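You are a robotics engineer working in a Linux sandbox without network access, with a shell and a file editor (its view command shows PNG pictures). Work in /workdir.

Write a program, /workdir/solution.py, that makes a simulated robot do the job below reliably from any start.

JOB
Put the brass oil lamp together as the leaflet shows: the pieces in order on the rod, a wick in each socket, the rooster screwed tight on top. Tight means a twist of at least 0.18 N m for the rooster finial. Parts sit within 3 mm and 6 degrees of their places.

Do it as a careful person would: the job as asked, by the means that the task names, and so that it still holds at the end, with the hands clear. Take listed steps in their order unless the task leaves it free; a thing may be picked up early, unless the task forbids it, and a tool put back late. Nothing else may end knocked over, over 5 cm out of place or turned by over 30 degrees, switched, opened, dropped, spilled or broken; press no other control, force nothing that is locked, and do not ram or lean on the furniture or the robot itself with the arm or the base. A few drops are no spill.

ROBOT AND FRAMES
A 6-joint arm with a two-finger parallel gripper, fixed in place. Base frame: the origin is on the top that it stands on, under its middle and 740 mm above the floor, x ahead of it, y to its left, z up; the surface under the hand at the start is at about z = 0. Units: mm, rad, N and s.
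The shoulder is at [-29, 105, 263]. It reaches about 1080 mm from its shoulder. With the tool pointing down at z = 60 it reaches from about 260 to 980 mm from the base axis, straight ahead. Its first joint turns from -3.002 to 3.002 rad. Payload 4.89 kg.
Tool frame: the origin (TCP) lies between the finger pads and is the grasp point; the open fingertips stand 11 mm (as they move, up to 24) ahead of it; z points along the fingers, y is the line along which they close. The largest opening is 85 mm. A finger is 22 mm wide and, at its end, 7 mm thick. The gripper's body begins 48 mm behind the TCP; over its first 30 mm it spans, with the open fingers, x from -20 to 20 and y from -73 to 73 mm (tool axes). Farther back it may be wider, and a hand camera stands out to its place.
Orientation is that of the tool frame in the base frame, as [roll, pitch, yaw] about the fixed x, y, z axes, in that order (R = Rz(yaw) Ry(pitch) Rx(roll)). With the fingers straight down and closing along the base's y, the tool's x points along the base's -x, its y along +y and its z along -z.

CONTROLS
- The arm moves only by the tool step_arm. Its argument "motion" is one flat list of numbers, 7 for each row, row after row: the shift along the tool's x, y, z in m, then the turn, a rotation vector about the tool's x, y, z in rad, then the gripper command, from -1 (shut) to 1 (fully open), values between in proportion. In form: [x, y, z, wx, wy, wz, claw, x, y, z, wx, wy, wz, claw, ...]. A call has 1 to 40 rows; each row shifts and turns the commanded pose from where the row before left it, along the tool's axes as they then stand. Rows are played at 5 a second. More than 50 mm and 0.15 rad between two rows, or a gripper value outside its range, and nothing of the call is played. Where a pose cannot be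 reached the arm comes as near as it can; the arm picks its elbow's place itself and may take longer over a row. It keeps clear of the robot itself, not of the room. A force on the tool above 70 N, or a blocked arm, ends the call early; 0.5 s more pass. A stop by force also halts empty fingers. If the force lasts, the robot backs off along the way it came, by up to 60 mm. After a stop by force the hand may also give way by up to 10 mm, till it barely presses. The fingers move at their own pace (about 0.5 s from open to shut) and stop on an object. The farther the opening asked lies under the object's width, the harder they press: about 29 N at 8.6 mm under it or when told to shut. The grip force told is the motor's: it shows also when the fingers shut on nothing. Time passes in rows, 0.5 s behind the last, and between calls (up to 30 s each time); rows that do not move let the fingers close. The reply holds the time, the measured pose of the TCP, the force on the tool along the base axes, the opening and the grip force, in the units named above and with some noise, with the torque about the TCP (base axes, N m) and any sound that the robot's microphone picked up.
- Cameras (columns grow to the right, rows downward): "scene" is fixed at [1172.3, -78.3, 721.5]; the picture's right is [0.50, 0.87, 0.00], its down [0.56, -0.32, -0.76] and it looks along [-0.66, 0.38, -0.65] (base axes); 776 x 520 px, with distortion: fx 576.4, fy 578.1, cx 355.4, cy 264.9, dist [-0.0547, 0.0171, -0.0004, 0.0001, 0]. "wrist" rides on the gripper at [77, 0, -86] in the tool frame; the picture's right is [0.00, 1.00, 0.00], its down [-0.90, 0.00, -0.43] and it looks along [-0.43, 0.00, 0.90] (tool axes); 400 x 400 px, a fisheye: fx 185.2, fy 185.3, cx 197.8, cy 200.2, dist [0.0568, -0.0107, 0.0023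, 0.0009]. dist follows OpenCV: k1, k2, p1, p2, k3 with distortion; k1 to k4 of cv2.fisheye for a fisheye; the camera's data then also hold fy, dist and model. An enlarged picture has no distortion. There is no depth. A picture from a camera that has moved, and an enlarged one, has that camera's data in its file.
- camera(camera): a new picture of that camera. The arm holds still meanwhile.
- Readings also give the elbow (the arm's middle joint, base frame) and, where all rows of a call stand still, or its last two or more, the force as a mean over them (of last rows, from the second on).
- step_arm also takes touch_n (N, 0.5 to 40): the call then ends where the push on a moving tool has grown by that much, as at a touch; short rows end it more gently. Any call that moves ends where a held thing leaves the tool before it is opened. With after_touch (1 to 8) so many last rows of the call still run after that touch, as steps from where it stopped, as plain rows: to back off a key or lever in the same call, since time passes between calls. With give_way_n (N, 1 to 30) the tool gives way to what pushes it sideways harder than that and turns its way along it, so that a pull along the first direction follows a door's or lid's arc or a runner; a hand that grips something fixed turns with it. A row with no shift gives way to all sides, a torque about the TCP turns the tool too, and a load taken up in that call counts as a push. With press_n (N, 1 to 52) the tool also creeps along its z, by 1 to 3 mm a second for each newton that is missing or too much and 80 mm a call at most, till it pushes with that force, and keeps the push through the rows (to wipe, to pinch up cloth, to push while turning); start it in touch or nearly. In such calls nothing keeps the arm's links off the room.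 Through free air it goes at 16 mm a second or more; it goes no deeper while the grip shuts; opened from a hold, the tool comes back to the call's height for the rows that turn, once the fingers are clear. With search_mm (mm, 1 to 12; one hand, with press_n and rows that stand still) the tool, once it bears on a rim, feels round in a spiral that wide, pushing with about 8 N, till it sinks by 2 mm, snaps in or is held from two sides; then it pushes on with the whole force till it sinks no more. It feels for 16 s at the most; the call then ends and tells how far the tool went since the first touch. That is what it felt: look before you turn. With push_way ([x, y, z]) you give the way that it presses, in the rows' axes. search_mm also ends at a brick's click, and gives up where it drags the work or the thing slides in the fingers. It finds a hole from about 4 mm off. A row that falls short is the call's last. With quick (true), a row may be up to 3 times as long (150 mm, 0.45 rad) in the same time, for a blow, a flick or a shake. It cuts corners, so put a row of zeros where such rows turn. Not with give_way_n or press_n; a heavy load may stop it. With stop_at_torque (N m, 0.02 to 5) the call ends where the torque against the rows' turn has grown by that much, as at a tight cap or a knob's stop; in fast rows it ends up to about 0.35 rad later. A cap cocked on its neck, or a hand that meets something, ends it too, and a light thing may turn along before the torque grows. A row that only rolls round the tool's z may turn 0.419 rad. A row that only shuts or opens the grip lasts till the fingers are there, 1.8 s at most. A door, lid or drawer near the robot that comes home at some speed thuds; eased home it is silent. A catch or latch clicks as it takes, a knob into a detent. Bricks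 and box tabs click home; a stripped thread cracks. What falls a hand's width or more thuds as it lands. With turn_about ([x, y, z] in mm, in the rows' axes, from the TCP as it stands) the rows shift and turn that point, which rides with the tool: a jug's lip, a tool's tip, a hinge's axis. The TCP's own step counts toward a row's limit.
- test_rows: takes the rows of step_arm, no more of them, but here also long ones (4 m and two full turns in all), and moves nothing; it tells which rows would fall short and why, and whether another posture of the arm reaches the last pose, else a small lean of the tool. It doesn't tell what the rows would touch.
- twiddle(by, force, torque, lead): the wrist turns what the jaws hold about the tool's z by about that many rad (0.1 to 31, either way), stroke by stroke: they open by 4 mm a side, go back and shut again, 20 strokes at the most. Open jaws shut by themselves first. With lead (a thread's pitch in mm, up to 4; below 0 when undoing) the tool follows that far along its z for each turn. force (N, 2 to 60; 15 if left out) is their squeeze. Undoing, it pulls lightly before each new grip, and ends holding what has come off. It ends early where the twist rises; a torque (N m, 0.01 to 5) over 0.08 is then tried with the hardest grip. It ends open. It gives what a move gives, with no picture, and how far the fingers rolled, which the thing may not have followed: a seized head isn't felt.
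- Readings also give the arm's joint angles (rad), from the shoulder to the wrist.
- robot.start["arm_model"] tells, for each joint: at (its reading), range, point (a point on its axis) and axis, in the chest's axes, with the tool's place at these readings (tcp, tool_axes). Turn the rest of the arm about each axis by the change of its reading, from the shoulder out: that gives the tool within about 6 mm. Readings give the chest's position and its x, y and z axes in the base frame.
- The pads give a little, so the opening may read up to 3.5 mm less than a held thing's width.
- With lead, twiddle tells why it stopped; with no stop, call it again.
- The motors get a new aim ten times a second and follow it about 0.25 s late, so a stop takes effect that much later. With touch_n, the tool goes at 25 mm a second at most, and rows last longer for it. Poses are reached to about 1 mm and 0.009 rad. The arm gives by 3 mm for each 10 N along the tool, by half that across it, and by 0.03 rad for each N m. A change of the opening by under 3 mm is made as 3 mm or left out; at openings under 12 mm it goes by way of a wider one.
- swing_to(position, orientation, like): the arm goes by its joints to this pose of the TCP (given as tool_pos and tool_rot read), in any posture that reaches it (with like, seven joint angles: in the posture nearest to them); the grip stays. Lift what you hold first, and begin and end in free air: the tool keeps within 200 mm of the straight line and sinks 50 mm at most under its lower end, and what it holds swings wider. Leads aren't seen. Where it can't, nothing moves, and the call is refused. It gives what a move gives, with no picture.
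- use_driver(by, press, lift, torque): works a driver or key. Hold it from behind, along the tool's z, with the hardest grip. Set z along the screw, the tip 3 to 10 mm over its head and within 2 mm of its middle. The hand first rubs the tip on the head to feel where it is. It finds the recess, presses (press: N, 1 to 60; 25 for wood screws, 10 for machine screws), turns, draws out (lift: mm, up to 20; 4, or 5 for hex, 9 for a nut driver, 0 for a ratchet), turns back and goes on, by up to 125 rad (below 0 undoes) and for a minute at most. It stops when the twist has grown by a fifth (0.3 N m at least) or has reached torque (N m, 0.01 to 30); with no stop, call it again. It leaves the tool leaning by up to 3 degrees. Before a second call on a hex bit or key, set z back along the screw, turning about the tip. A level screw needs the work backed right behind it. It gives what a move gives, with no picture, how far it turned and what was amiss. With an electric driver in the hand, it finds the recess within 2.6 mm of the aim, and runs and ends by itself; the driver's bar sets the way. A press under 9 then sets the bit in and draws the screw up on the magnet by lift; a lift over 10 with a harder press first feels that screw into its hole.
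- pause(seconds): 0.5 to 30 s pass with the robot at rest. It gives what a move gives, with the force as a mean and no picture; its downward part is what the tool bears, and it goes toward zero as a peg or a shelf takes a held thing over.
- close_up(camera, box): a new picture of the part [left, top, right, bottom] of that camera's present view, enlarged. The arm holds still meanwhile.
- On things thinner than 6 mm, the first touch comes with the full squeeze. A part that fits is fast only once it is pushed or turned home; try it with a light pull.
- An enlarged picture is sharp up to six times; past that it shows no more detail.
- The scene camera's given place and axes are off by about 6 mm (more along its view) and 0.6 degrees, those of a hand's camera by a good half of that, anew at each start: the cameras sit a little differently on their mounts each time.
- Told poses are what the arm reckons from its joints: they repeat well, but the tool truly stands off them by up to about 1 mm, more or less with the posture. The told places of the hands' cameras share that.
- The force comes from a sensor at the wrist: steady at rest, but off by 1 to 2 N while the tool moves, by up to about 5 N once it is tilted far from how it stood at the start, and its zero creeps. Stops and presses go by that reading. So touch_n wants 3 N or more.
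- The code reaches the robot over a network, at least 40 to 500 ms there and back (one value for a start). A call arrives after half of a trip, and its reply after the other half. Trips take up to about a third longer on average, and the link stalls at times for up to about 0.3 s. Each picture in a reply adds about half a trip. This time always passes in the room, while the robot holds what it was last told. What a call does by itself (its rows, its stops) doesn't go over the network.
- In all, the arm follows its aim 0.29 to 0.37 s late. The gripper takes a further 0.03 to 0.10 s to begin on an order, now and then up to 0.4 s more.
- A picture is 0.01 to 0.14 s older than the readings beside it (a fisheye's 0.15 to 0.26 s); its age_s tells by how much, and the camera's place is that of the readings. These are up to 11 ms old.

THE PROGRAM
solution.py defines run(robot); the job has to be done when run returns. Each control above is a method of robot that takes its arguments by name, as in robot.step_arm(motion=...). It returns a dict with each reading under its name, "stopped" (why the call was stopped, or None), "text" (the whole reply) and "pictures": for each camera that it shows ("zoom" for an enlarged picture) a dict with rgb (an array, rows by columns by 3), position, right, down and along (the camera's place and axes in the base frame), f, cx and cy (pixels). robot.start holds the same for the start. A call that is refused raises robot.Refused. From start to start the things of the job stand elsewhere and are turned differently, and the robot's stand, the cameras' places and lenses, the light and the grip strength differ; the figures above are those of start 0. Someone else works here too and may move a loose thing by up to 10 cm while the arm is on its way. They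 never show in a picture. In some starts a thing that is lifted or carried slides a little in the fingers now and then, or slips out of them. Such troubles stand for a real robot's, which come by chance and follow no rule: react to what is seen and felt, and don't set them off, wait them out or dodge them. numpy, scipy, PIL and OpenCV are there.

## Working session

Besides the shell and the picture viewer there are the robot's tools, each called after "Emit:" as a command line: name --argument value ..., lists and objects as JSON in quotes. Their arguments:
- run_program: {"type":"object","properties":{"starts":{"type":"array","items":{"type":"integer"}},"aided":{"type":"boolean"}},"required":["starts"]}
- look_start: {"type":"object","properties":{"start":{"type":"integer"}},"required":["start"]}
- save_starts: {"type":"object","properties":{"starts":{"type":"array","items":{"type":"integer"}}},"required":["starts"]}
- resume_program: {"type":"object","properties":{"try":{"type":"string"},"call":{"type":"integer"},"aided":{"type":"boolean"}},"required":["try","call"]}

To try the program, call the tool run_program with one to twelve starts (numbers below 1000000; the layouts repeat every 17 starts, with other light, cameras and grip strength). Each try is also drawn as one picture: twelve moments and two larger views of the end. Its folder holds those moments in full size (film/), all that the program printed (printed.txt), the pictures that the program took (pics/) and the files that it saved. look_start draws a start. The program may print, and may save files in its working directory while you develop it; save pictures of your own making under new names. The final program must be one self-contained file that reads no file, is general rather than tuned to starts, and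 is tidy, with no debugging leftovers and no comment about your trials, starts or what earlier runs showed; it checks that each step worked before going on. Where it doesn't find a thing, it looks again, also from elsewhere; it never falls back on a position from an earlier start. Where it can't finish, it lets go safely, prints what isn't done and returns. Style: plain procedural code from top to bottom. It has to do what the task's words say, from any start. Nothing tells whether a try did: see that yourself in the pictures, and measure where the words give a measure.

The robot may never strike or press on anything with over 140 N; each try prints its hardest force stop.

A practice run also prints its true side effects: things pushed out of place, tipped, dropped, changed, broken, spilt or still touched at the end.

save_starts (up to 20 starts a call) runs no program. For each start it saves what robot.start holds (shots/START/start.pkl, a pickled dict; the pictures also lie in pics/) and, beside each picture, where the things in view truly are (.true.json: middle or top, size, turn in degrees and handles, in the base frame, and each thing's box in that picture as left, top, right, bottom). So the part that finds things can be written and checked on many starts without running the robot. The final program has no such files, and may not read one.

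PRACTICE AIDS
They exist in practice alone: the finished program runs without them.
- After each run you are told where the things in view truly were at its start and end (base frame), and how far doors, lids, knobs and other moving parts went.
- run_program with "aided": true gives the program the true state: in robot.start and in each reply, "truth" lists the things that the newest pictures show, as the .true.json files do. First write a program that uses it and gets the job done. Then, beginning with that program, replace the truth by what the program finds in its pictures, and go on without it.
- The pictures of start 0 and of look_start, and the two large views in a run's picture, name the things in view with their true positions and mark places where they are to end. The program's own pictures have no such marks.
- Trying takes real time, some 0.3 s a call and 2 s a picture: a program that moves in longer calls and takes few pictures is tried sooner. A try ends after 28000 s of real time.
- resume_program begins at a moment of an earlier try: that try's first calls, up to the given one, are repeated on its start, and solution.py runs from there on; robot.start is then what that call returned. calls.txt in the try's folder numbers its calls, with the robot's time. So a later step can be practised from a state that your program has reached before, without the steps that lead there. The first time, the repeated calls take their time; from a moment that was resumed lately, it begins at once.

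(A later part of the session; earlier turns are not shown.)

```bash
cd /workdir && cat src/f_move.py src/g_look.py
```

```text
# ---------------------------------------------------------------- planning

def obstacles(ignore=None):
    """Upright cylinders [x, y, radius, top] round all that stands in the hand's way."""
    return STAND + job.rack + [cylinder for thing in job.things if thing is not ignore for cylinder in thing.cylinders]


def load_balls():
    """Balls in the tool frame that cover what the hand holds."""
    if job.held is None:
        return np.empty((0, 4))
    points = np.vstack(job.held.parts)
    points = points[np.unique(np.round(points / 18), axis=0, return_index=True)[1]]
    return np.column_stack([points, np.full(len(points), 4.0)])


def gaps(poses, opening, cylinders):
    """For each pose, the gaps of the robot's balls to things, wall and table; very negative out of reach."""
    middles, radii, joints = robot_balls(poses, opening, load_balls())
    to_things = np.full(middles.shape[:2], 500.0)
    for x, y, radius, top in cylinders:
        across, over = np.hypot(middles[..., 0] - x, middles[..., 1] - y) - radius, middles[..., 2] - top
        gap = np.where((across > 0) & (over > 0), np.hypot(across, over), np.maximum(across, over))
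        to_things = np.minimum(to_things, gap)
    to_table = (middles[..., 2] - radii)[:, 16:len(hand_balls(opening))] + 8
    reached = ((joints > JOINT_LOW) & (joints < JOINT_HIGH)).all(1)
    return np.where(reached[:, None], np.hstack([to_things - radii, wall_gap(middles) - radii, to_table]), -500.0)


def wall_gap(points):
    """How far points keep from the wall, and from the leaflet that leans toward it."""
    cell = np.clip((points[..., :2] + MAP_SPAN) / MAP_CELL, 0, len(job.wall_gap) - 1).astype(int)
    out, height = points @ job.wall_normal, points[..., 2]
    to_face = (out - job.leaflet_front) * np.cos(LEAFLET_LEAN) + height * np.sin(LEAFLET_LEAN)
    beside, over = job.wall_gap[cell[..., 0], cell[..., 1]], np.maximum(to_face, height - LEAFLET_HEIGHT)
    both = (beside > 0) & (over > 0) & (out < job.leaflet_front)
    return np.minimum(np.where(both, np.hypot(beside, over), np.maximum(beside, over)), out - job.wall_front) - 15


def merits(options, opening, cylinders):
    """For each list of poses, the room that it leaves, less a little for an awkward turn or a strong tilt."""
    options = np.array(options)
    if job.held:
        drawn_back = options[:, -1:].copy()
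        drawn_back[..., :3] -= BACK_OFF * tool_axes(drawn_back)[..., 2]
        options = np.hstack([options, drawn_back])
    room = gaps(options.reshape(-1, 5), opening, cylinders).min(1).reshape(options.shape[:2]).min(1)
    awkward = np.abs(wrap(options[:, 0, 3] - azimuth_of(BASE_AXIS - options[:, 0, :2])))
    awkward += 15 * (np.abs(options[:, 0, 4]) - np.abs(options[:, 0, 4]).min())
    return np.where(room > 0, np.minimum(room, 20) + np.clip(room - 20, 0, 40) / 10 + 12 - awkward, room)


def choose(options, opening, cylinders, purpose):
    """The best of several lists of poses."""
    merit = merits(options, opening, cylinders)
    if merit.max() < -4:
        raise Trouble(f'the hand has no room to {purpose}')
    return np.array(options[merit.argmax()])


def to_polar(pose):
    """Distance and bearing from the first joint's axis, height, the wrist's turn and the tilt."""
    out = pose[:2] - BASE_AXIS
    bearing, first_joint = azimuth_of(out), solve_arm(pose[None])[0][0, 0]
    turn = wrap(pose[3] - first_joint - np.pi) + wrap(first_joint - bearing)
    return np.array([np.linalg.norm(out), bearing, pose[2], turn, pose[4]])


def sweep(corners):
    """Closely spaced poses along a way given by polar corners."""
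    points = [corners[0][None]]
    for a, b in zip(corners, corners[1:]):
        step = b - a
        length = np.linalg.norm([step[0], max(a[0], b[0]) * step[1], step[2]])
        count = int(np.ceil(max(length / 36, np.hypot(step[1] + step[3], step[4]) / 0.12) - 1e-6))
        points.append(np.linspace(a, b, 2 * count + 1)[1:])
    far, bearing, height, turn, tilt = np.vstack(points).T
    return np.column_stack([BASE_AXIS + far[:, None] * heading(bearing)[:, :2], height, bearing + np.pi + turn, tilt])


def ways_between(first, last):
    """Lists of polar corners: up, across and down, straight or by a detour, the shortest first."""
    chance = np.random.default_rng(0)
    ways = []
    for height in (0, 90, 140, 200, 290, 350, 420):
        leave, arrive = first.copy(), last.copy()
        leave[2], arrive[2] = max(first[2], height), max(last[2], height)
        ways.append([first, leave, arrive, last])
        for detour in range(36):
            shares = np.sort(chance.choice([0, 0, 0.5, 1, 1], (1 + detour % 2, 5)), 0)
            vias = leave + (arrive - leave) * shares
            if detour > 8:
                vias[:, 0] = chance.choice([300, 380, 460, 560, 680, 800])
                vias[:, 1] += chance.normal(0, 0.15)
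            ways.append([first, leave, *vias, arrive, last])
    return sorted(ways, key=lambda way: np.linalg.norm(np.diff(way, axis=0) * [1, 500, 1.3, 150, 150], axis=1).sum())


def find_way(start, goal, opening):
    """Poses along a short, low way that keeps clear of everything, or None."""
    cylinders = obstacles()
    start_gap, goal_gap = gaps(np.array([start, goal]), opening, cylinders)
    ways = ways_between(to_polar(start), to_polar(goal))
    for margin in (28, 14, 6):
        for corners in ways:
            way = sweep(corners)
            from_start = np.linalg.norm(way[:, :2] - start[:2], axis=1, keepdims=True)
            to_goal = np.linalg.norm(way[:, :2] - goal[:2], axis=1, keepdims=True)
            wanted = np.minimum(margin, np.minimum(start_gap + 0.1 * from_start, goal_gap + 0.1 * to_goal) - 3)
            if all((gaps(way[k::4], opening, cylinders) >= wanted[k::4]).all() for k in range(min(4, len(way)))):
                return way[2::2] if len(way) > 1 else way
    return None


# ---------------------------------------------------------------- moving

def note(reply):
    job.reply = reply
    job.place = np.array(reply['tool_pos'], float)
    job.axes = Rotation.from_euler('xyz', reply['tool_rot']).as_matrix()
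    job.width = reply['gripper_width']
    job.force = np.array(reply.get('mean force', reply['contact_force']), float)


def here():
    """The pose that the hand is in."""
    azimuth = azimuth_of(job.axes[:, 1]) + np.pi / 2
    return np.r_[job.place, azimuth, np.arctan2(-job.axes[:, 2] @ heading(azimuth), -job.axes[2, 2])]


def play(poses, opening=None, rest=2, **stops):
    """Run the hand through the poses, a row each.  Tells whether it got to the last one."""
    job.opening = job.opening if opening is None else opening
    grip = 2 * job.opening / FULL_OPENING - 1
    poses = np.vstack([poses, np.tile(poses[-1], (rest, 1))])
    for first in range(0, len(poses), 40):
        rows = []
        for pose in poses[first:first + 40]:
            axes = tool_axes(pose)
            rows += [*(job.aim_axes.T @ (pose[:3] - job.aim_place) / 1000),
                     *Rotation.from_matrix(job.aim_axes.T @ axes).as_rotvec(), grip]
            job.aim_place, job.aim_axes = pose[:3], axes
        note(job.robot.step_arm(motion=[float(v) for v in rows], **stops))
        error = Rotation.from_matrix(job.axes.T @ job.aim_axes).magnitude()
        astray = np.linalg.norm(job.place - job.aim_place) > 9 or error > 0.06
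        if job.reply['stopped'] or astray:
            on_line = "row's line" in (job.reply['stopped'] or '') and error < 0.02
            job.aim_place, job.aim_axes = job.place, job.aim_axes if on_line else job.axes
        if job.held and job.width < job.held_width - 5:
            name, job.held = job.held.kind.name, None
            job.may_lie.add(name)
            raise Dropped(f'the {name} has slipped out of the fingers')
        if job.reply['stopped'] or astray:
            return False
    return True


def grip(opening):
    """Move the fingers while the arm holds still."""
    job.opening = min(opening, FULL_OPENING)
    note(job.robot.step_arm(motion=2 * ([0.0] * 6 + [float(2 * job.opening / FULL_OPENING - 1)])))


def line(start, goal, step=36.0):
    change = np.r_[goal[:3] - start[:3], wrap(goal[3] - start[3]), goal[4] - start[4]]
    count = int(max(np.linalg.norm(change[:3]) / step, np.linalg.norm(change[3:]) / 0.12)) + 1
    return np.linspace(start, start + change, count + 1)[1:]


def slide(goal, opening=None, step=36.0, **stops):
    return play(line(here(), goal, step), opening, **stops)


def travel(goal, opening=None):
    """Go to a pose by a way that keeps clear."""
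    width = max(job.width, job.opening if opening is None else opening)
    way = find_way(here(), goal, width)
    if way is None:
        raise Trouble('there is no free way for the arm')
    if not play(way, opening):
        raise Trouble(f"the arm did not get where it was sent ({job.reply['stopped']})")


def settle(goal, point, way_in, opening=None, **stops):
    """Come to a pose from a shift away, in stages that take out the arm's error at a point of the tool."""
    bias = np.zeros(5)
    for share in (1.0, 0.45, 0.15, 0.0):
        stage = shifted(goal, share * way_in)
        if not slide(stage + bias, opening, **stops):
            return None
        bias[4] += stage[4] - here()[4]
        bias[:3] += stage[:3] + tool_axes(stage) @ point - job.place - job.axes @ point
    return bias


# ---------------------------------------------------------------- looking round

def robot_mask(pic):
    """Where arm, hand and load may hide the room in a scene picture."""
    middles, radii, _ = robot_balls(here()[None], job.width, load_balls())
    mask = np.zeros(pic['brass'].shape, np.uint8)
    for middle, radius, pixel in zip(middles[0], radii, np.clip(project(pic, middles[0]), -4000, 4000)):
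        cv2.circle(mask, (int(pixel[0]), int(pixel[1])), int((1.2 * radius + 14) * pixels_per_mm(pic, middle)), 1, -1)
    return mask > 0


def contours(mask):
    """The outlines of a mask's patches, the largest first."""
    found = cv2.findContours(mask.astype(np.uint8), cv2.RETR_EXTERNAL, cv2.CHAIN_APPROX_NONE)[0]
    return sorted(found, key=cv2.contourArea, reverse=True)


def filled(pic, contour):
    return cv2.drawContours(np.zeros(pic['brass'].shape, np.uint8), [contour], 0, 1, -1)


def map_wall(pic, mask):
    """Add the pale mask of wall and leaflet to the map, and find the lines along which they meet the table."""
    steps = np.arange(-MAP_SPAN, MAP_SPAN, MAP_CELL) + MAP_CELL / 2
    cells = np.stack(np.meshgrid(steps, steps, [0.0], indexing='ij'), -1)[:, :, 0]
    pixels = project(pic, cells)
    job.wall = cv2.morphologyEx(job.wall | sample(mask, pixels), cv2.MORPH_CLOSE, disc(12))
    outside, inside = (cv2.distanceTransform(part, cv2.DIST_L2, 5) for part in (1 - job.wall, job.wall))
    job.wall_gap = MAP_CELL * (outside - inside)
    table = sample(pic['bare'].astype(np.uint8), pixels) * in_picture(pic, pixels)
    edge = cells[(inside == 1) & (cv2.dilate(table, disc(2)) > 0)]
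    if len(edge) > 40:
        normals = heading(np.radians(np.arange(0, 360, 0.5)))
        offsets = normals @ edge.T
        support = np.array([(np.abs(row[:, None] - row) < 9).sum(1) for row in offsets])
        support[offsets > (normals @ scene_aim())[:, None]] = 0
        best = support.max(1).argmax()
        job.wall_normal, offsets = normals[best], offsets[best]
        job.wall_front = offsets[support[best] > support.max() / 3].min() + 10
        job.leaflet_front = np.percentile(offsets[offsets < job.wall_front + 300], 98)


def map_room():
    """Take a scene picture, and note from it where wall, leaflet and wick rack are."""
    job.scene = prepared(job.robot.camera(camera='scene')['pictures']['scene'])
    job.scene['position'] = job.scene['position'] + job.scene_shift
    pic, free = job.scene, ~robot_mask(job.scene)
    pic['brass'] &= free
    pale = cv2.morphologyEx((pic['pale'] & free).astype(np.uint8), cv2.MORPH_OPEN, disc(2))
    for contour in contours(pale)[:1]:
        map_wall(pic, filled(pic, contour))
    rack = []
    for contour in contours(pic['wood'] & free)[:6]:
        box = cv2.minAreaRect(on_plane(pic, contour[:, 0], 7)[:, :2].astype(np.float32))
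        if 20 < min(box[1]) < 90 and max(box[1]) < 230:
            corners = np.roll(cv2.boxPoints(box), int(box[1][0] < box[1][1]), 0)
            ends = (corners[0] + corners[1]) / 2, (corners[2] + corners[3]) / 2
            rack += [(x, y, min(box[1]) / 2 + 3, 14) for x, y in np.linspace(*ends, 10)[1:-1]]
            rack += [(x, y, 3, 14) for x, y in corners]
    job.rack = rack or job.rack


def scene_aim():
    return on_plane(job.scene, np.array([job.scene['cx'], job.scene['cy']]), 0)


def park():
    """Take the arm out of the scene camera's view, high above everything."""
    now = here()
    tilt = now[4] if job.held else 0.0
    bearings = np.clip(azimuth_of(scene_aim()[:2] - BASE_AXIS) + np.arange(-1.5, 1.6, 0.3), -1.5, 2.0)
    poses = np.array([np.r_[BASE_AXIS + far * heading(bearing)[:2], 400, bearing + np.pi, tilt]
                      for far in (380, 520, 640) for bearing in bearings])
    middles, radii, _ = robot_balls(poses, job.width, load_balls())
    off_middle = np.linalg.norm(project(job.scene, middles) - [job.scene['cx'], job.scene['cy']], axis=2)
    sizes = (radii / np.linalg.norm(middles - job.scene['position'], axis=2)) ** 2
    cost = (sizes * np.exp(-(off_middle / 240) ** 2)).sum(1) + 1e-5 * np.linalg.norm(poses[:, :3] - now[:3], axis=1)
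    cost[gaps(poses, job.width, obstacles()).min(1) < 20] += 100
    roomy = wall_gap(middles).min(1) > 150
    travel(poses[np.argmin(cost + ~roomy)])


def calibrate_wrist():
    """Correct the hand camera's place by the finger pads, whose own place is known."""
    pads = SimpleNamespace(solid=[], lines=pad_lines(job.width))
    pic = close_up('wrist', np.vstack(placed(pads.lines, job.place, job.axes)), 6)
    points, normals, _ = zip(*visible_edges(pic, pads, job.place, job.axes))
    points, normals = np.vstack(points)[::2], np.vstack(normals)[::2]
    sight = (job.place - pic['position']) / np.linalg.norm(job.place - pic['position'])
    steps = np.arange(-9, 9.1, 0.4)
    shifts = np.stack(np.meshgrid(steps, steps, steps[::5]), -1).reshape(-1, 3)
    shifts = shifts @ [pic['right'], np.cross(sight, pic['right']), sight]
    pixels = project(pic, points + shifts[:, None])
    change = np.linalg.norm(sample(pic['smooth'], pixels + 1.5 * normals)
                            - sample(pic['smooth'], pixels - 1.5 * normals), axis=2)
    shift = shifts[(change / (change + 25)).mean(1).argmax()]
    place, axes, share = fit(pic, pads, job.place + shift, job.axes, freedom_of(3 * np.eye(3), [0.01 * sight]), 1.0)
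    if share < 0.5:
        return False
    back = axes.T @ job.axes
    job.wrist_place = back @ (job.wrist_place - job.axes.T @ (place - job.place))
    job.wrist_axes = back @ job.wrist_axes
    return True


def evidence_of(pic):
    return (pic['brass'] - 0.6 * pic['bare'] - 0.4 * (pic['bare'] | pic['pale'] | pic['wood'])).astype(np.float32)


def patches_on_table(pic, brass):
    """The outlines of the brass patches that stand on the table within reach."""
    patches = []
    for contour in contours(brass)[:60]:
        middle = on_plane(pic, contour[:, 0].mean(0), 12)
        scale, mask = pixels_per_mm(pic, middle), filled(pic, contour)
        around = (cv2.dilate(mask, disc(2 + 2 * scale)) > 0) & ~pic['brass']
        if (mask.sum() > 45 * scale ** 2 and np.linalg.norm(middle[:2]) < 1300 and wall_gap(middle) > -15
                and pic['bare'][around].sum() > 0.35 * around.sum()):
            patches.append(contour)
    return patches


def is_round(kind, axes):
    """Whether the thing looks the same however it is turned on the table."""
    return not kind.period and abs(axes[2, 2]) > 0.99


def guesses(pic, evidence, pixels):
    """For each kind and way to rest, the place and axes in which its silhouette best covers a patch."""
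    scale = pixels_per_mm(pic, on_plane(pic, pixels.mean(0), 12))
    span = np.ptp(pixels, axis=0).max() / scale / 2 + 4
    for kind in [job.lamp_kind, *job.loose_kinds]:
        for rest in kind.rests if kind.name in job.may_lie else kind.rests[:1]:
            matches = []
            for yaw in [0] if is_round(kind, rest) else np.arange(0, kind.period or 2 * np.pi, FIFTH / 5):
                axes = turned(yaw * UP) @ rest
                points = kind.points @ axes.T
                middle = points.mean(0)
                spread = on_plane(pic, pixels, middle[2] - points[:, 2].min())
                place = (spread.min(0) + spread.max(0)) / 2 - middle
                if np.ptp(project(pic, place + points), axis=0).max() > 4 * span * scale:
                    break
                matches.append((*match(pic, evidence, kind, place, axes, span), kind, axes))
            yield from sorted(matches, key=lambda found: -found[0])[:1]


def recognise(pic, evidence, contour):
    """The thing that best explains a brass patch, or None."""
    mask, things = filled(pic, contour) > 0, []
    for _, _, place, kind, axes in sorted(guesses(pic, evidence, contour[:, 0]), key=lambda found: -found[0])[:5]:
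        _, agreement, place = match(pic, evidence, kind, place, axes, 10)
        freedom = freedom_of(np.diag([4, 4, 0.3]), [] if is_round(kind, axes) else [0.2 * UP])
        place, axes, share = fit(pic, kind, place, axes, freedom, 2.5 + np.ptp(kind.points[:, 0]) / 40)
        thing = make_thing(kind, place, axes)
        thing.worth = share * max(agreement, 0) ** 0.5 * silhouette(pic, thing.parts)[mask].mean() ** 0.15
        things.append(thing)
    return max((thing for thing in things if thing.worth > 0.3), key=lambda thing: thing.worth, default=None)


def as_numbered(axes):
    """The lamp looks the same after a fifth of a turn: the axes that keep the numbering of its sockets."""
    return turned((job.lamp_yaw + wrap(azimuth_of(axes[:, 0]) - job.lamp_yaw, FIFTH)) * UP)


def wholly_in(pic, thing):
    return in_picture(pic, project(pic, np.vstack(thing.parts))).mean() > 0.95


def take_stock(pic):
    """Bring the list of things up to date from a close-up."""
    evidence, found = evidence_of(pic), []
    scale = pixels_per_mm(pic, on_plane(pic, np.array(pic['brass'].shape[::-1]) / 2, 0))
    brass = cv2.morphologyEx(pic['brass'].astype(np.uint8), cv2.MORPH_CLOSE, disc(2 * scale))
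    if pic['camera'] == 'scene':
        brass[robot_mask(pic)] = 0
    forget_vanished(pic)
    for thing in job.things:
        if in_picture(pic, project(pic, thing.middle), -200) and not wholly_in(pic, thing):
            brass[cv2.dilate(silhouette(pic, thing.parts), disc(2 * scale)) > 0] = 0
    for _ in range(20):
        patches = patches_on_table(pic, cv2.morphologyEx(brass, cv2.MORPH_OPEN, disc(1.5 * scale)))
        if not patches:
            break
        thing, mask = recognise(pic, evidence, patches[0]), filled(pic, patches[0])
        if thing and wholly_in(pic, thing) and (thing.worth > 0.5 or in_picture(pic, patches[0], 2).all()):
            mask = cv2.dilate(silhouette(pic, thing.parts), disc(2 * scale))
            found.append(thing)
            if thing.kind is job.lamp_kind:
                thing.axes = as_numbered(thing.axes)
        brass[mask > 0], evidence[mask > 0] = 0, 0
    for new in found:
        rivals = [old for old in job.things if np.linalg.norm(old.middle - new.middle) < 25]
        if all(old.kind is new.kind or old.worth < new.worth + 0.1 for old in rivals):
            forget(*rivals)
            job.things.append(new)


def forget(*things):
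    job.things = [thing for thing in job.things if not any(thing is gone for gone in things)]


def forget_vanished(pic):
    """Drop the things from the list in whose place the picture shows the bare table."""
    for thing in job.things:
        mask = silhouette(pic, thing.parts) > 0
        if in_picture(pic, project(pic, thing.middle), 2) and mask.any() and pic['bare'][mask].mean() > 0.6:
            forget(thing)


def survey():
    """Find the things on the table with the scene camera."""
    park()
    map_room()
    forget_vanished(job.scene)
    patches = [on_plane(job.scene, contour[:, 0], 12) for contour in patches_on_table(job.scene, job.scene['brass'])]
    while patches:
        pic = close_up('scene', patches.pop(0), 55)
        take_stock(pic)
        patches = [points for points in patches if not in_picture(pic, project(pic, points), 25).all()]
```

```bash
cd /workdir && cat src/h_pick.py
```

```text
# ---------------------------------------------------------------- finding and taking

def known(kind):
    return [thing for thing in job.things if thing.kind is kind]


def lamp():
    return find(job.lamp_kind)


def look_from_above(spot):
    """Look down on a spot of the table with the hand camera, if the arm can get there."""
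    tilt = here()[4] if job.held else 0.3
    sight = np.array([77.0, 0.0, -86.0])
    options = [[pose_with(sight, spot + 60 * heading(azimuth) + 360 * UP, azimuth, tilt)] for azimuth in AZIMUTHS]
    if merits(options, job.width, obstacles()).max() > 10:
        travel(choose(options, job.width, obstacles(), 'look')[0])
        take_stock(close_up('wrist', spot[None], 200))


def find(kind):
    """The surest and nearest thing of a kind.  If none is known, look for it with the one camera and then the other."""
    if not known(kind):
        survey()
    if not known(kind) and len(job.may_lie) < len(KINDS):
        job.may_lie = {other.name for other in KINDS}
        survey()
    if not known(kind):
        steps = np.arange(-1100, 1101, 220.0)
        spots = [np.array([x, y, 0.0]) for x in steps for y in steps if 250 < np.hypot(x, y) < 1150]
        for spot in sorted(spots, key=lambda spot: np.linalg.norm(spot - scene_aim()))[:16]:
            if not known(kind) and wall_gap(spot) > 0:
                look_from_above(spot)
    if not known(kind):
        raise Trouble(f'no {kind.name} is to be seen')
    return max(known(kind), key=lambda thing: thing.worth - np.linalg.norm(thing.place[:2] - job.place[:2]) / 2000)


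def inspect(kind, plan):
    """Go over a thing and look until it is where it was thought to be.

    plan gives, for a thing, the poses from over it down to it and the fingers' opening.
    """
    for _ in range(6):
        thing = find(kind)
        poses, opening = plan(thing)
        travel(poses[0], opening)
        take_stock(close_up('wrist', thing.middle[None], 110))
        forget(thing)
        seen = [new for new in known(kind) if np.linalg.norm(new.middle - thing.middle) < 12]
        if seen:
            return seen[0]
    raise Trouble(f'the hand camera does not find the {kind.name}')


def spun(kind, axes):
    """The axes, and for a dish also those of its other turns round its bore."""
    return [axes @ turned(share * FIFTH * UP) for share in ((0, -0.2, 0.2, -0.4, 0.4) if kind.period == FIFTH else (0,))]


def check_place(thing, slack=3.0, rise=0.2):
    """A thing as a close look with the hand camera shows it; its worth tells how clearly it does."""
    pic = close_up('wrist', np.vstack(thing.parts), 6 + slack)
    freedom = freedom_of(np.diag([2, 2, rise]), [] if is_round(thing.kind, thing.axes) else [0.1 * UP])
    place, axes, share = max((fit(pic, thing.kind, thing.place, axes, freedom, slack)
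                              for axes in spun(thing.kind, thing.axes)), key=lambda found: found[2])
    return make_thing(thing.kind, place, axes, share)


def check_held():
    """Look how the thing sits between the fingers now.  It counts as shifted only if that fits clearly better."""
    held = job.held
    pic = close_up('wrist', np.vstack(placed(held.parts, job.place, job.axes)), 8)
    x, y, z = job.axes.T
    place, axes = job.place + job.axes @ held.place, job.axes @ held.axes
    sight = (place - pic['position']) / np.linalg.norm(place - pic['position'])
    best = fit(pic, held.kind, place, axes, freedom_of([y, np.cross(sight, y)]), 1.2)
    freedom = freedom_of([3 * x, 0.5 * y, 3 * z], [0.02 * x, 0.1 * y, 0.02 * z, 0.1 * axes[:, 2]])
    starts = [(place, axes, 2)] + [(place, other, 6) for other in spun(held.kind, axes)]
    if best[2] < 0.5:
        pads = job.place + (fingertip_reach(job.width) - 8) * z
        swings = [turned(angle * y) for angle in (-0.4, -0.2, 0.2, 0.4)]
        starts += [(pads + swing @ (place - pads), swing @ axes, 4) for swing in swings]
        starts += [(place - drop * UP, axes, 4) for drop in (4, 8, 12)]
    slid = max((fit(pic, held.kind, *start, freedom, slack) for *start, slack in starts), key=lambda found: found[2])
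    place, axes, share = slid if slid[2] > best[2] + 0.1 else best
    if share < 0.3:
        held.worth = 0.0
        raise Trouble(f'the {held.kind.name} does not sit in the fingers as it should')
    job.held = make_thing(held.kind, job.axes.T @ (place - job.place), job.axes.T @ axes)


def stands(thing):
    return thing.axes[2, 2] > 0.9


def grip_width(thing):
    return (thing.kind.grip if stands(thing) else thing.kind.lying_grip)[0]


def with_rises(pose):
    return [shifted(pose, rise * UP) for rise in RISES]


def grip_poses(thing, azimuth, tilt):
    """Poses down to the grip of a standing thing.  A tilted hand takes it with the pads' low corners."""
    width, height = thing.kind.grip
    point = pad_corner(width, 0.8 * np.sign(tilt))
    return with_rises(pose_with(point, thing.place + height * UP, azimuth, tilt))


def grip_azimuths(thing):
    """The sides from which the fingers can close on a thing."""
    if is_round(thing.kind, thing.axes) or stands(thing) and thing.kind is not ROOSTER:
        return AZIMUTHS
    return azimuth_of(thing.axes[:, 0 if stands(thing) else 2]) + np.array([0, np.pi])


def grip_options(thing, tilts):
    """Lists of poses down to a grip from which the thing can be held upright."""
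    if stands(thing):
        return [grip_poses(thing, azimuth, tilt) for tilt in tilts for azimuth in grip_azimuths(thing)]
    width, along, under = thing.kind.lying_grip
    corner = thing.place + along * thing.axes[:, 2] - under * thing.axes[:, 1] * np.sign(thing.axes[2, 1])
    corner[2] = max(corner[2], 2.0)
    toward_top = AZIMUTHS if is_round(thing.kind, thing.axes) else grip_azimuths(thing)[:1]
    return [with_rises(pose_with(pad_corner(width), corner, azimuth, LEAN)) for azimuth in toward_top]


def fetch_options(thing):
    """Lists of poses down to any grip that will do to bring the thing to a better place."""
    if stands(thing):
        return grip_options(thing, FETCH_TILTS)
    width, along, under = thing.kind.lying_grip
    middle, options = thing.place + (along - under) * thing.axes[:, 2], []
    for tilt in FETCH_TILTS:
        height = max(middle[2], 2 + 9 * np.cos(tilt) + 10.5 * abs(np.sin(tilt)))
        options += [with_rises(pose_with(pad_corner(width, 0) - 9 * UP, np.r_[middle[:2], height], azimuth, tilt))
                    for azimuth in grip_azimuths(thing)]
    return options


def plan_grip(thing, tilts):
    """The best poses from over a thing down to its grip, and the fingers' opening."""
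    opening, cylinders, options = grip_width(thing) + 16, obstacles(thing), grip_options(thing, tilts)
    merit = merits(options, opening, cylinders).max()
    if merit < 16 and merits(fetch_options(thing), opening, cylinders).max() > merit + 6:
        options = fetch_options(thing)
    return choose(options, opening, cylinders, f'take the {thing.kind.name}'), opening


def grasp(thing, poses, opening):
    """From over a thing, go down to the last of the poses, take hold of it and lift it a little."""
    name, width = thing.kind.name, grip_width(thing)
    travel(poses[0], opening)
    slide(poses[-3], touch_n=TOUCH)
    bias = None if job.reply['stopped'] else settle(poses[-1], pad_corner(width), RISES[-2] * UP, touch_n=TOUCH)
    seen = None if bias is None else check_place(thing)
    forget(thing)
    if seen is None or seen.worth < 0.35:
        raise Trouble(f'the {name} is not between the open fingers')
    goal = shifted(poses[-1], (seen.place - thing.place) * [1, 1, 0])
    if np.linalg.norm(goal - poses[-1]) > 0.7:
        slide(goal + bias, touch_n=TOUCH)
    place, axes = job.axes.T @ (seen.place - job.place), job.axes.T @ seen.axes
    grip(SHUT)
    if abs(job.width - width + 1) > 4:
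        width = job.width
        grip(opening)
        raise Trouble(f'the fingers closed to {width:.0f} mm on the {name}')
    axes = turned(np.cross(axes[:, 2], axes[:, 2] * [1, 0, 1])) @ axes
    job.held, job.held_width = make_thing(thing.kind, place * [1, 0, 1], axes), job.width
    job.taken_tilt = poses[-1, 4]
    slide(shifted(goal, 22 * UP), step=8)
    check_held()


def upright_pose(place, azimuth):
    """The pose in which the held thing stands upright on a place."""
    axis = job.held.axes[:, 2]
    return pose_with(job.held.place, place, azimuth, np.arctan2(-axis[0], -axis[2]))


def let_go():
    """Open the fingers a little and draw them back along their length."""
    job.held = None
    grip(job.held_width + 12)
    slide(shifted(here(), -BACK_OFF * job.axes[:, 2]), step=12)


def resting_pose(spot, azimuth, tilt):
    """The pose in which the held thing, or else the fingers, just reach the table at a spot."""
    pose = pose_with(job.held.middle, spot, azimuth, tilt)
    points = np.vstack([*job.held.parts, pad_corner(job.width, 1), pad_corner(job.width, -1)])
    return shifted(pose, -(pose[2] + (points @ tool_axes(pose)[2]).min()) * UP)


def free_spots():
    """Spots on the table that the scene camera has seen empty, the nearest first."""
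    steps = np.arange(-800, 801, 40.0)
    spots = np.stack(np.meshgrid(steps, steps, [0.0]), -1).reshape(-1, 3)
    pixels = project(job.scene, spots[:, None] + ring(45, 0, 8))
    free = (sample(job.scene['bare'].astype(np.uint8), pixels) > 0).all(1) & in_picture(job.scene, pixels, 10).all(1)
    far = np.linalg.norm(spots[:, :2] - BASE_AXIS, axis=1)
    free &= (far > 380) & (far < 760) & (wall_gap(spots) > 150)
    for x, y, radius, top in obstacles():
        free &= np.hypot(spots[:, 0] - x, spots[:, 1] - y) > radius + 70 + min(top, 150) / 2
    return sorted(spots[free], key=lambda spot: np.linalg.norm(spot[:2] - job.place[:2]))


def held_at(pose):
    """The held thing as it would be with the hand in a pose."""
    axes = tool_axes(pose)
    return make_thing(job.held.kind, pose[:3] + axes @ job.held.place, axes @ job.held.axes)


def plan_put_down(tilt):
    """A free spot and the poses down to it, such that the hand has room to take the thing again."""
    opening, cylinders = job.width + 16, obstacles()
    for spot in free_spots()[:90:3]:
        options = [with_rises(resting_pose(spot, azimuth, tilt)) for azimuth in AZIMUTHS[::2]]
        merit = merits(options, opening, cylinders)
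        for k in np.argsort(-merit)[:(merit > 22).sum()]:
            thing = held_at(options[k][-1])
            held, job.held = job.held, None
            again, job.held = merits(grip_options(thing, thing.kind.tilts[:1]), opening, cylinders).max(), held
            if again > 22:
                return spot, options[k]
    raise Trouble(f'there is no free spot for the {job.held.kind.name}')


def put_down():
    """Set the held thing on the table: upright, or as nearly so as the hand can turn it, or else as it lay."""
    tilt = upright_pose(np.zeros(3), 0.0)[4]
    if abs(wrap(tilt - job.taken_tilt)) > 0.9:
        tilt = max(tilt, LEAN - MOST_TURN) if job.taken_tilt == LEAN else job.taken_tilt
    spot, poses = plan_put_down(tilt)
    travel(poses[1])
    slide(poses[2])
    if stands(held_at(poses[2])) and job.held.worth:
        check_held()
        tilt = np.clip(upright_pose(spot, 0.0)[4], -1.15, 0.85)
    goal = resting_pose(spot, poses[0][3], tilt)
    slide(shifted(goal, 12 * UP), step=10, touch_n=TOUCH)
    slide(shifted(goal, -12 * UP), step=1.5, touch_n=4)
    job.things.append(held_at(here()))
    let_go()


def pick_up(kind, tilts):
    """Take a thing of the kind as it stands upright; one that lies or is hard to get at is first moved."""
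    for _ in range(6):
        if job.held:
            put_down()
        thing = inspect(kind, lambda seen: plan_grip(seen, tilts))
        grasp(thing, *plan_grip(thing, tilts))
        if stands(thing) and job.taken_tilt in tilts:
            return
    raise Trouble(f'the {kind.name} does not stay upright')
```

```bash
cd /workdir && cat src/i_build.py src/j_screw.py src/z_run.py
```

```text
# ---------------------------------------------------------------- building the lamp

def set_lamp(place, axes):
    """Note where the lamp stands."""
    job.things = [thing for thing in job.things if thing.kind.name != 'lamp']
    job.things.append(make_thing(job.lamp_kind, place * [1, 1, 0], axes))
    job.lamp_yaw = azimuth_of(axes[:, 0])


def seated(piece):
    """The piece as it stands in its place on the rod."""
    return make_thing(piece, lamp().place * [1, 1, 0] + piece.seat * UP, lamp().axes)


def plan_look(foot):
    options = [[np.r_[foot.place + 30 * heading(azimuth) + 290 * UP, azimuth, 0.2]] for azimuth in AZIMUTHS]
    return choose(options, FULL_OPENING, obstacles(), 'look at the foot'), FULL_OPENING


def locate_lamp():
    """Look at the foot with the hand camera, and correct the scene camera by what that shows."""
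    before, surveyed = lamp(), list(job.things)
    seen = inspect(FOOT, plan_look)
    shift = (seen.place - before.place) * [1, 1, 0]
    if np.linalg.norm(shift) < 35:
        job.scene_shift = job.scene_shift + shift
        job.rack = [(x + shift[0], y + shift[1], radius, top) for x, y, radius, top in job.rack]
        job.things = [make_thing(thing.kind, thing.place + shift, thing.axes) if any(thing is old for old in surveyed)
                      else thing for thing in job.things]


def room_round_lamp(place):
    """The room for the hand at the piece that is hardest to get at, with the lamp growing on a place."""
    rooms = []
    for count, piece in enumerate([*PIECES, ROOSTER]):
        cylinders = STAND + make_thing(lamp_with(PIECES[:count]), place, np.eye(3)).cylinders
        for thing in known(piece):
            room = merits(grip_options(thing, piece.tilts), grip_width(thing) + 16, cylinders).max()
            if room < 16:
                room = merits(fetch_options(thing), grip_width(thing) + 16, cylinders).max()
            rooms.append(room)
    return min(rooms, default=100)


def make_room():
    """If the lamp would bar the arm's way to a piece, slide its foot a little aside by the rod."""
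    foot = lamp()
    room = room_round_lamp(foot.place)
    if room > 0 or job.foot_moved:
        return
    places = [place for place in foot.place + ring(FOOT_SHIFT, 0, 8) if wall_gap(place) > 80
              and all(np.hypot(place[0] - x, place[1] - y) > radius + 72 for x, y, radius, _ in obstacles(foot))]
    rooms = [room_round_lamp(place) for place in places]
    if max(rooms, default=room) < room + 10:
        return
    shift, rod = places[np.argmax(rooms)] - foot.place, foot.cylinders[:1]
    poses = choose(grip_options(foot, [0.66]), 36, obstacles(foot) + rod, 'take the rod')
    travel(poses[0], 36)
    if not slide(poses[-1], touch_n=TOUCH):
        raise Trouble('the rod is not between the open fingers')
    grip(SHUT)
    job.held_width, job.foot_moved = job.width, True
    slide(shifted(poses[-1], shift), step=4)
    set_lamp(foot.place + shift, foot.axes)
    let_go()
    inspect(FOOT, plan_look)


def sight_rod(guess, low, high):
    """An upright plane through the hand camera and the dark rod, as its level normal and offset, or None."""
    pic = close_up('wrist', guess + np.outer([low, high], UP), 18)
    toward = (guess - pic['position']) * [1, 1, 0]
    across = np.cross(UP, toward) / np.linalg.norm(toward)
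    offsets = np.arange(-240, 241) / 10
    pixels = project(pic, guess + offsets[:, None] * across + np.linspace(low, high, 40)[:, None, None] * UP)
    strip = sample(pic['smooth'], pixels).sum(2)
    slope = np.median((strip[:, 4:] - strip[:, :-4]) / (strip[:, 4:] + strip[:, :-4] + 10), 0)
    slope = np.pad(slope * in_picture(pic, pixels[:, 2:-2]).all(0), 2)
    falls, rises = (cv2.dilate(sign * slope[None], np.ones((1, 9)))[0] for sign in (-1, 1))
    score = np.minimum(falls[:-80], rises[80:]) * (strip[:, 40:-40].mean(0) < 200)
    middle = score.argmax() + 40
    if score.max() < 0.03:
        return None
    edges = []
    for sign in (-1, 1):
        near = np.clip(middle + 40 * sign + np.arange(-9, 10), 0, len(offsets) - 1)
        weight = np.maximum(sign * slope[near] - (sign * slope[near]).max() / 2, 0)
        edges.append(offsets[near] @ weight / weight.sum())
    normal = np.cross(UP, toward + np.mean(edges) * across)
    normal /= np.linalg.norm(normal)
    return normal[:2], normal @ pic['position']


def locate_rod(pose):
    """Find the rod from two sides while the held piece hovers over it in the pose."""
    guess = lamp().place * [1, 1, 0]
    high = min(ROD_TOP - 17, ROD_TOP + HOVER - 0.65 * np.abs(job.held.kind.points[:, :2]).max())
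    low = max(high - 25, job.held.kind.seat + 3)
    planes = []
    for side in (-1, 1):
        slide(shifted(pose, 32 * side * tool_axes(pose)[:, 1]), step=16)
        planes.append(sight_rod(guess, low, high))
    if None not in planes:
        place = np.r_[np.linalg.solve(*map(np.array, zip(*planes))), 0.0]
        if np.linalg.norm(place - guess) < 25:
            set_lamp(place, lamp().axes)
            return True
    forget(*known(job.lamp_kind))
    return False


def azimuth_at_rod(piece):
    """The side from which the hand has most room to take the held piece down the rod."""
    azimuths = AZIMUTHS
    if piece is SMALL_DISH:
        spout = tool_axes(upright_pose(np.zeros(3), 0.0)) @ job.held.axes[:, 0]
        azimuths = azimuth_of(lamp().axes[:, 0]) - azimuth_of(spout) + FIFTH * np.arange(5)
    rod = lamp().place * [1, 1, 0]
    heights = np.linspace(ROD_TOP + 45, piece.seat, 6)
    options = [[upright_pose(rod + height * UP, azimuth) for height in heights] for azimuth in azimuths]
    others = [cylinder for cylinder in obstacles() if np.linalg.norm(cylinder[:2] - rod[:2]) > 3]
    return choose(options, job.width + 12, others, f'put the {piece.name} on the rod')[0, 3]


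def on_rod(height, azimuth):
    """The pose in which the held thing has its base at a height on the rod's axis."""
    return upright_pose(lamp().place * [1, 1, 0] + height * UP, azimuth)


def thread_on(piece):
    """Bring the held piece over the rod and a little way down it.  Gives the arm's bias there."""
    for attempt in range(6):
        azimuth = azimuth_at_rod(piece)
        travel(on_rod(ROD_TOP + HOVER + 30, azimuth))
        check_held()
        if not locate_rod(on_rod(ROD_TOP + HOVER, azimuth)):
            slide(shifted(here(), 30 * UP))
            continue
        check_held()
        offset = (0, 0, 1.8, -1.8, 3.5, -3.5)[attempt] * heading(azimuth)
        bias = settle(shifted(on_rod(ROD_TOP + 3, azimuth), offset), job.held.place, 16 * UP, touch_n=TOUCH)
        if bias is not None:
            free, bias = job.force, shifted(bias, offset)
            for push in (TOUCH, 2 * TOUCH):
                if slide(on_rod(ROD_TOP - 11, azimuth) + bias, step=2.5, touch_n=push):
                    return azimuth, shifted(bias, 0.2 * (job.force - free) * [1, 1, 0])
                if held_at(here()).place[2] > ROD_TOP - 3:
                    break
                bias = shifted(bias, 0.3 * (job.force - free) * [1, 1, 0])
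        slide(shifted(here(), 20 * UP), step=8)
    raise Trouble(f'the {piece.name} does not go over the rod')


def lower(piece, azimuth, bias):
    """Take the held piece down the rod till it rests on the others, and let it go."""
    if held_at(here()).place[2] > piece.seat + 8:
        slide(on_rod(piece.seat + 6, azimuth) + bias, step=5, touch_n=15)
    slide(on_rod(piece.seat - 2, azimuth) + bias, step=1.5, touch_n=TOUCH)
    let_go()


def seen_on_rod(piece, slack=3.0):
    """The piece as the hand camera shows it in its place on the rod, or None."""
    seen = check_place(seated(piece), slack, rise=2)
    hides_rod = share_of('brass', seen.place + np.outer(np.arange(0, 5, 0.5), UP)) > 0.5
    return seen if seen.worth > 0.35 and abs(seen.place[2] - piece.seat) < 2.5 and hides_rod else None


def face(options):
    """With open fingers, stop short of the best of several grips, from where the hand camera sees the place."""
    options = [[shifted(poses[-1], -80 * tool_axes(poses[-1])[:, 2])] for poses in options]
    travel(choose(options, FULL_OPENING, obstacles(), 'look at the lamp')[0], FULL_OPENING)


def look_on_rod(piece):
    """Go and see whether the piece is in its place on the rod."""
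    face(grip_options(seated(piece), piece.tilts[:1]))
    return seen_on_rod(piece, 6.0)


def set_on_stack(piece, azimuth, bias):
    """Lower the held piece onto the others.  Gives it as it is then seen there."""
    lower(piece, azimuth, bias)
    seen = seen_on_rod(piece) or look_on_rod(piece)
    if seen is None:
        raise Trouble(f'the {piece.name} is not seen in its place on the rod')
    return seen


def spout_error(small_dish):
    return wrap(azimuth_of(small_dish.axes[:, 0]) - job.lamp_yaw, FIFTH)


def line_up_spouts(seen):
    """Turn the small dish on the rod till its spouts lie over those of the large one."""
    for _ in range(4):
        if not locate_dish():
            raise Trouble('the large dish is not seen on the rod')
        if abs(spout_error(seen)) < 0.045:
            return
        azimuth = here()[3]
        grasp(seen, grip_poses(seen, azimuth, SMALL_DISH.tilts[0]), grip_width(seen) + 16)
        lifted = held_at(here())
        azimuth -= spout_error(lifted)
        slide(upright_pose(lifted.place, azimuth))
        seen = set_on_stack(SMALL_DISH, azimuth, np.zeros(5))
    raise Trouble('the spouts of the dishes do not line up')


def mount(piece):
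    """Take a piece from the table and set it down on the others on the rod."""
    seen = look_on_rod(piece) if job.lost_at_lamp else None
    if seen is None:
        pick_up(piece, piece.tilts)
        seen = set_on_stack(piece, *thread_on(piece))
    if piece is SMALL_DISH:
        line_up_spouts(seen)
    axes = seen.axes if piece is LARGE_DISH else lamp().axes
    job.lamp_kind = lamp_with(PIECES[:PIECES.index(piece) + 1])
    set_lamp(seen.place, axes)
    job.loose_kinds.remove(piece)


def socket_place(index):
    return lamp().place + LARGE_DISH.seat * UP + lamp().axes @ five_times(SOCKET)[index]


def socket_options(index, tilts):
    """Lists of poses that take a wick down into a socket."""
    outward, wick = azimuth_of(lamp().axes[:, 0]) + index * FIFTH, make_thing(WICK, socket_place(index), np.eye(3))
    return [grip_poses(wick, outward + turn, tilt) for tilt in tilts for turn in np.arange(-0.75, 0.8, 0.15)]


def round_sockets(index):
    """The obstacles for a hand that works at one socket."""
    place, top = lamp().place, LARGE_DISH.seat
    others = [socket_place(k) for k in range(5) if k != index]
    return (obstacles(lamp()) + [(*place[:2], ROD_RADIUS + 1, ROD_TOP + 1), (*place[:2], 13, top + 27)]
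            + [(x, y, 6, top + 40) for x, y, _ in others])


def locate_dish():
    """Look at the large dish from close by and note where the lamp stands."""
    seen = check_place(seated(LARGE_DISH), 5)
    if seen.worth < 0.3:
        forget(*known(job.lamp_kind))
        return False
    set_lamp(seen.place, as_numbered(seen.axes))
    return True


def feel_into_socket(goal):
    """Lower the held wick to the pose; where it meets the socket's rim, try a little nearer and farther."""
    bias = settle(shifted(goal, 13 * UP), job.held.place, 14 * UP, touch_n=TOUCH)
    for offset in () if bias is None else (0, 2.2, -2.2, 4.4, -4.4):
        pose = shifted(goal, offset * heading(goal[3])) + bias
        if offset:
            play([shifted(here(), 4 * UP), shifted(pose, 14 * UP)])
        slide(shifted(pose, -3 * UP), step=2, touch_n=TOUCH)
        if here()[2] < goal[2] + 4:
            return True
    return False


def wick_stands(index):
    """Whether the hand camera shows a wick's white tip upright over the socket."""
    socket = socket_place(index)
    seen = check_place(make_thing(WICK, socket, np.eye(3)), rise=1)
    tip = np.vstack([ring(1.2, WICK.height + rise, 6) for rise in (3, 5, 7)])
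    return np.linalg.norm(seen.place - socket) < 3 and share_of('pale', seen.place + tip) > 0.3


def look_in_socket(index):
    """Go and see whether a wick stands in the socket."""
    face(socket_options(index, WICK.tilts[:1]))
    if not locate_dish():
        raise Trouble('the large dish is not seen on the rod')
    return wick_stands(index)


def bring_wick(index):
    """Lower the held wick into a socket and let it go."""
    for _ in range(4):
        tilt = upright_pose(np.zeros(3), 0.0)[4]
        poses = choose(socket_options(index, [tilt]), 28, round_sockets(index), 'reach the socket')
        travel(poses[0])
        check_held()
        slide(poses[1])
        if locate_dish() and feel_into_socket(upright_pose(socket_place(index), poses[0, 3])):
            return let_go()
        slide(shifted(here(), 40 * UP), step=8)
    raise Trouble('the wick does not go into its socket')


def set_wick(index):
    """Take a wick from the table and stand it in a socket."""
    if job.lost_at_lamp and look_in_socket(index):
        return
    tilts = [tilt for tilt in WICK.tilts if merits(socket_options(index, [tilt]), 28, round_sockets(index)).max() > 0]
    pick_up(WICK, tilts or WICK.tilts[:1])
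    bring_wick(index)
    if not wick_stands(index) and not look_in_socket(index):
        raise Trouble('the wick is not seen in its socket')


# ---------------------------------------------------------------- the rooster

def azimuth_for(last_joint):
    """The azimuth in which the upright hand over the rod has its last joint at an angle."""
    return solve_arm(np.r_[lamp().place + ROD_TOP * UP, 0, 0][None])[0][0, 0] + np.pi - last_joint


def screw(pose, centre, angle, step=0.12, **stops):
    """Turn the hand clockwise from a pose round the upright through a centre, sinking with the thread."""
    turns = np.linspace(0, -angle, int(abs(angle) / step) + 2)[1:]
    poses = [np.r_[centre + turned(turn * UP) @ (pose[:3] - centre) + PITCH * turn / (2 * np.pi) * UP,
                   pose[3] + turn, pose[4]] for turn in turns]
    return poses[-1] if play(poses, **stops) else here()


def locate_cone(pose):
    """Find the top of the stack from two sides while the rooster hovers over it in the pose."""
    places = []
    for side in (-1, 1):
        slide(shifted(pose, 32 * side * tool_axes(pose)[:, 1]), step=16)
        seen = seen_on_rod(CONE, 6.0)
        if seen is None:
            forget(*known(job.lamp_kind))
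            return False
        places.append(seen.place)
    set_lamp(np.mean(places, 0), lamp().axes)
    return True


def thread_catches(pose, centre):
    """Turn the rooster on the rod's end, and back if it jams.  Tells whether it then resists a light pull."""
    turned_to = screw(pose, centre, 4.2, stop_at_torque=0.2)
    if job.reply['stopped']:
        turned_to = screw(turned_to, centre, -((pose[3] + 0.2 - turned_to[3]) % (2 * np.pi)))
    height = job.place[2]
    play(np.linspace(turned_to, shifted(turned_to, 8 * UP), 9), touch_n=6)
    return job.place[2] < height + 2.5


def start_rooster():
    """Take the rooster from the table and start it on the rod's thread."""
    pick_up(ROOSTER, ROOSTER.tilts)
    for offset in (0, 0, 2, -2):
        azimuth = azimuth_for(-2.7)
        travel(on_rod(ROD_TOP + HOVER + 30, azimuth))
        check_held()
        if not locate_cone(on_rod(ROD_TOP + HOVER + 10, azimuth)):
            continue
        goal = shifted(on_rod(ROD_TOP + 9, azimuth), offset * heading(azimuth))
        bias = settle(goal, job.held.place, 13 * UP, touch_n=TOUCH)
        if bias is not None and not slide(shifted(goal, -22 * UP) + bias, step=1, touch_n=4):
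            if thread_catches(np.r_[job.place - 1.5 * UP, (goal + bias)[3:]], lamp().place + bias[:3]):
                return release_rooster()
        slide(shifted(here(), 30 * UP), step=8)
    raise Trouble('the rooster does not catch on the thread')


def release_rooster():
    """Open the fingers so wide that they can turn round the rooster, and note how it stands."""
    forget(*known(ROOSTER))
    job.things.append(make_thing(ROOSTER, seated(ROOSTER).place, turned(here()[3] * UP)))
    job.held = None
    grip(72)
    job.aim_place, job.aim_axes = job.place, job.axes


def twist():
    return job.reply['wrist_torque'][2]


def tighten_rooster():
    """Screw the rooster down by half turns, and then by small steps till the twist is high enough."""
    width = ROOSTER.grip[0]
    for _ in range(20):
        rod, first = lamp().place, azimuth_for(-2.2)
        azimuth = first - (first - azimuth_of(known(ROOSTER)[0].axes[:, 0])) % np.pi
        pose = pose_with(pad_corner(width, 0), rod + (ROOSTER.seat + 29) * UP, azimuth, 0.0)
        travel(pose, 72)
        free_force, free_twist = job.force, twist()
        grip(SHUT)
        if abs(job.width - width) > 3:
            grip(72)
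            raise Trouble('the rooster is not found between the fingers')
        job.held, job.held_width = make_thing(ROOSTER, np.zeros(3), np.eye(3)), job.width
        pose = screw(pose, rod, azimuth - azimuth_for(1.3), 0.09, stop_at_torque=0.2)
        is_down, tight = bool(job.reply['stopped']), False
        while is_down and not tight and solve_arm(pose[None])[0][0, 5] < 2.7:
            pose = screw(pose, rod, 0.07, rest=3)
            tight = twist() - free_twist > (TIGHT if job.width < job.held_width + 1 else 0.22)
        push = (job.force - free_force) * [1, 1, 0]
        release_rooster()
        if tight:
            return slide(shifted(here(), 70 * UP))
        set_lamp(rod + 0.07 * push, lamp().axes)
    raise Trouble('the rooster does not come tight')


# ---------------------------------------------------------------- the job

def begin(robot):
    """Set up what the program knows, from the readings and pictures of the start."""
    job.robot, job.wrist = robot, robot.start['pictures']['wrist']
    note(robot.start)
    job.aim_place, job.aim_axes, job.opening = job.place, job.axes, FULL_OPENING
    job.told_place = job.wrist_place = job.axes.T @ (job.wrist['position'] - job.place)
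    job.told_axes = job.wrist_axes = job.axes.T @ camera_axes(job.wrist)
    job.things, job.rack, job.held, job.scene_shift = [], [], None, np.zeros(3)
    job.wall = np.zeros((2 * MAP_SPAN // MAP_CELL,) * 2, np.uint8)
    job.wall_gap = np.full(job.wall.shape, 500.0)
    job.wall_normal, job.wall_front, job.leaflet_front = np.zeros(3), -MAP_SPAN, MAP_SPAN
    job.lamp_kind, job.lamp_yaw, job.loose_kinds = FOOT, 0.0, list(KINDS)
    job.may_lie = {ROOSTER.name}
    job.lost_at_lamp = job.calibrated = job.foot_moved = False


def look_round():
    """Find the things, and correct both cameras."""
    slide(np.r_[job.place[:2], 400, here()[3:]])
    map_room()
    survey()
    job.calibrated = job.calibrated or calibrate_wrist()
    if not job.calibrated:
        travel(plan_look(lamp())[0][0])
        job.calibrated = calibrate_wrist()
    if not job.calibrated:
        raise Trouble('the hand camera does not show the finger pads')
    locate_lamp()


def recover(trouble):
    """Get the hand clear after a step has gone wrong, and look round if something has fallen."""
    job.aim_place, job.aim_axes = job.place, job.axes
    at_lamp = any(np.linalg.norm(thing.place[:2] - job.place[:2]) < 110 for thing in known(job.lamp_kind))
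    job.lost_at_lamp = job.held is None and (at_lamp or job.lost_at_lamp)
    if isinstance(trouble, Dropped):
        grip(job.held_width + 12)
    rise = ROD_TOP + 25 - held_at(here()).place[2] if job.held and at_lamp else np.clip(330 - job.place[2], 0, 60)
    slide(shifted(here(), max(rise, 0) * UP), step=10, touch_n=15)
    if job.held:
        put_down()
    if isinstance(trouble, Dropped):
        survey()


def attempt(step, *arguments):
    """Do a step, several times if need be.  Tells whether it worked."""
    trouble, job.lost_at_lamp = None, False
    for _ in range(8):
        try:
            if trouble:
                recover(trouble)
            step(*arguments)
            return True
        except (Trouble, job.robot.Refused) as error:
            print(f'Trouble: {error}.')
            trouble = error
    attempt_to_rest(trouble)
    return False


def attempt_to_rest(trouble):
    """Put down what the hand holds and take the arm away."""
    for _ in range(3):
        try:
            recover(trouble)
            return park()
        except (Trouble, job.robot.Refused) as error:
            trouble = error


def steps_of_job():
    steps = [('find the parts', look_round), ('make room round the foot', make_room)]
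    for piece in PIECES:
        steps.append((f'put the {piece.name} on the rod', mount, piece))
        if piece is LARGE_DISH:
            steps += [(f'stand a wick in socket {index + 1}', set_wick, index) for index in range(5)]
    return steps + [('start the rooster on the thread', start_rooster), ('screw the rooster tight', tighten_rooster),
                    ('take the hand away', park)]


def run(robot):
    begin(robot)
    steps = steps_of_job()
    for number, (_, *step) in enumerate(steps):
        if not attempt(*step):
            print('Not done: ' + '; '.join(text for text, *_ in steps[number:]) + '.')
            return
    print('The lamp is assembled and the rooster is tight.')
```

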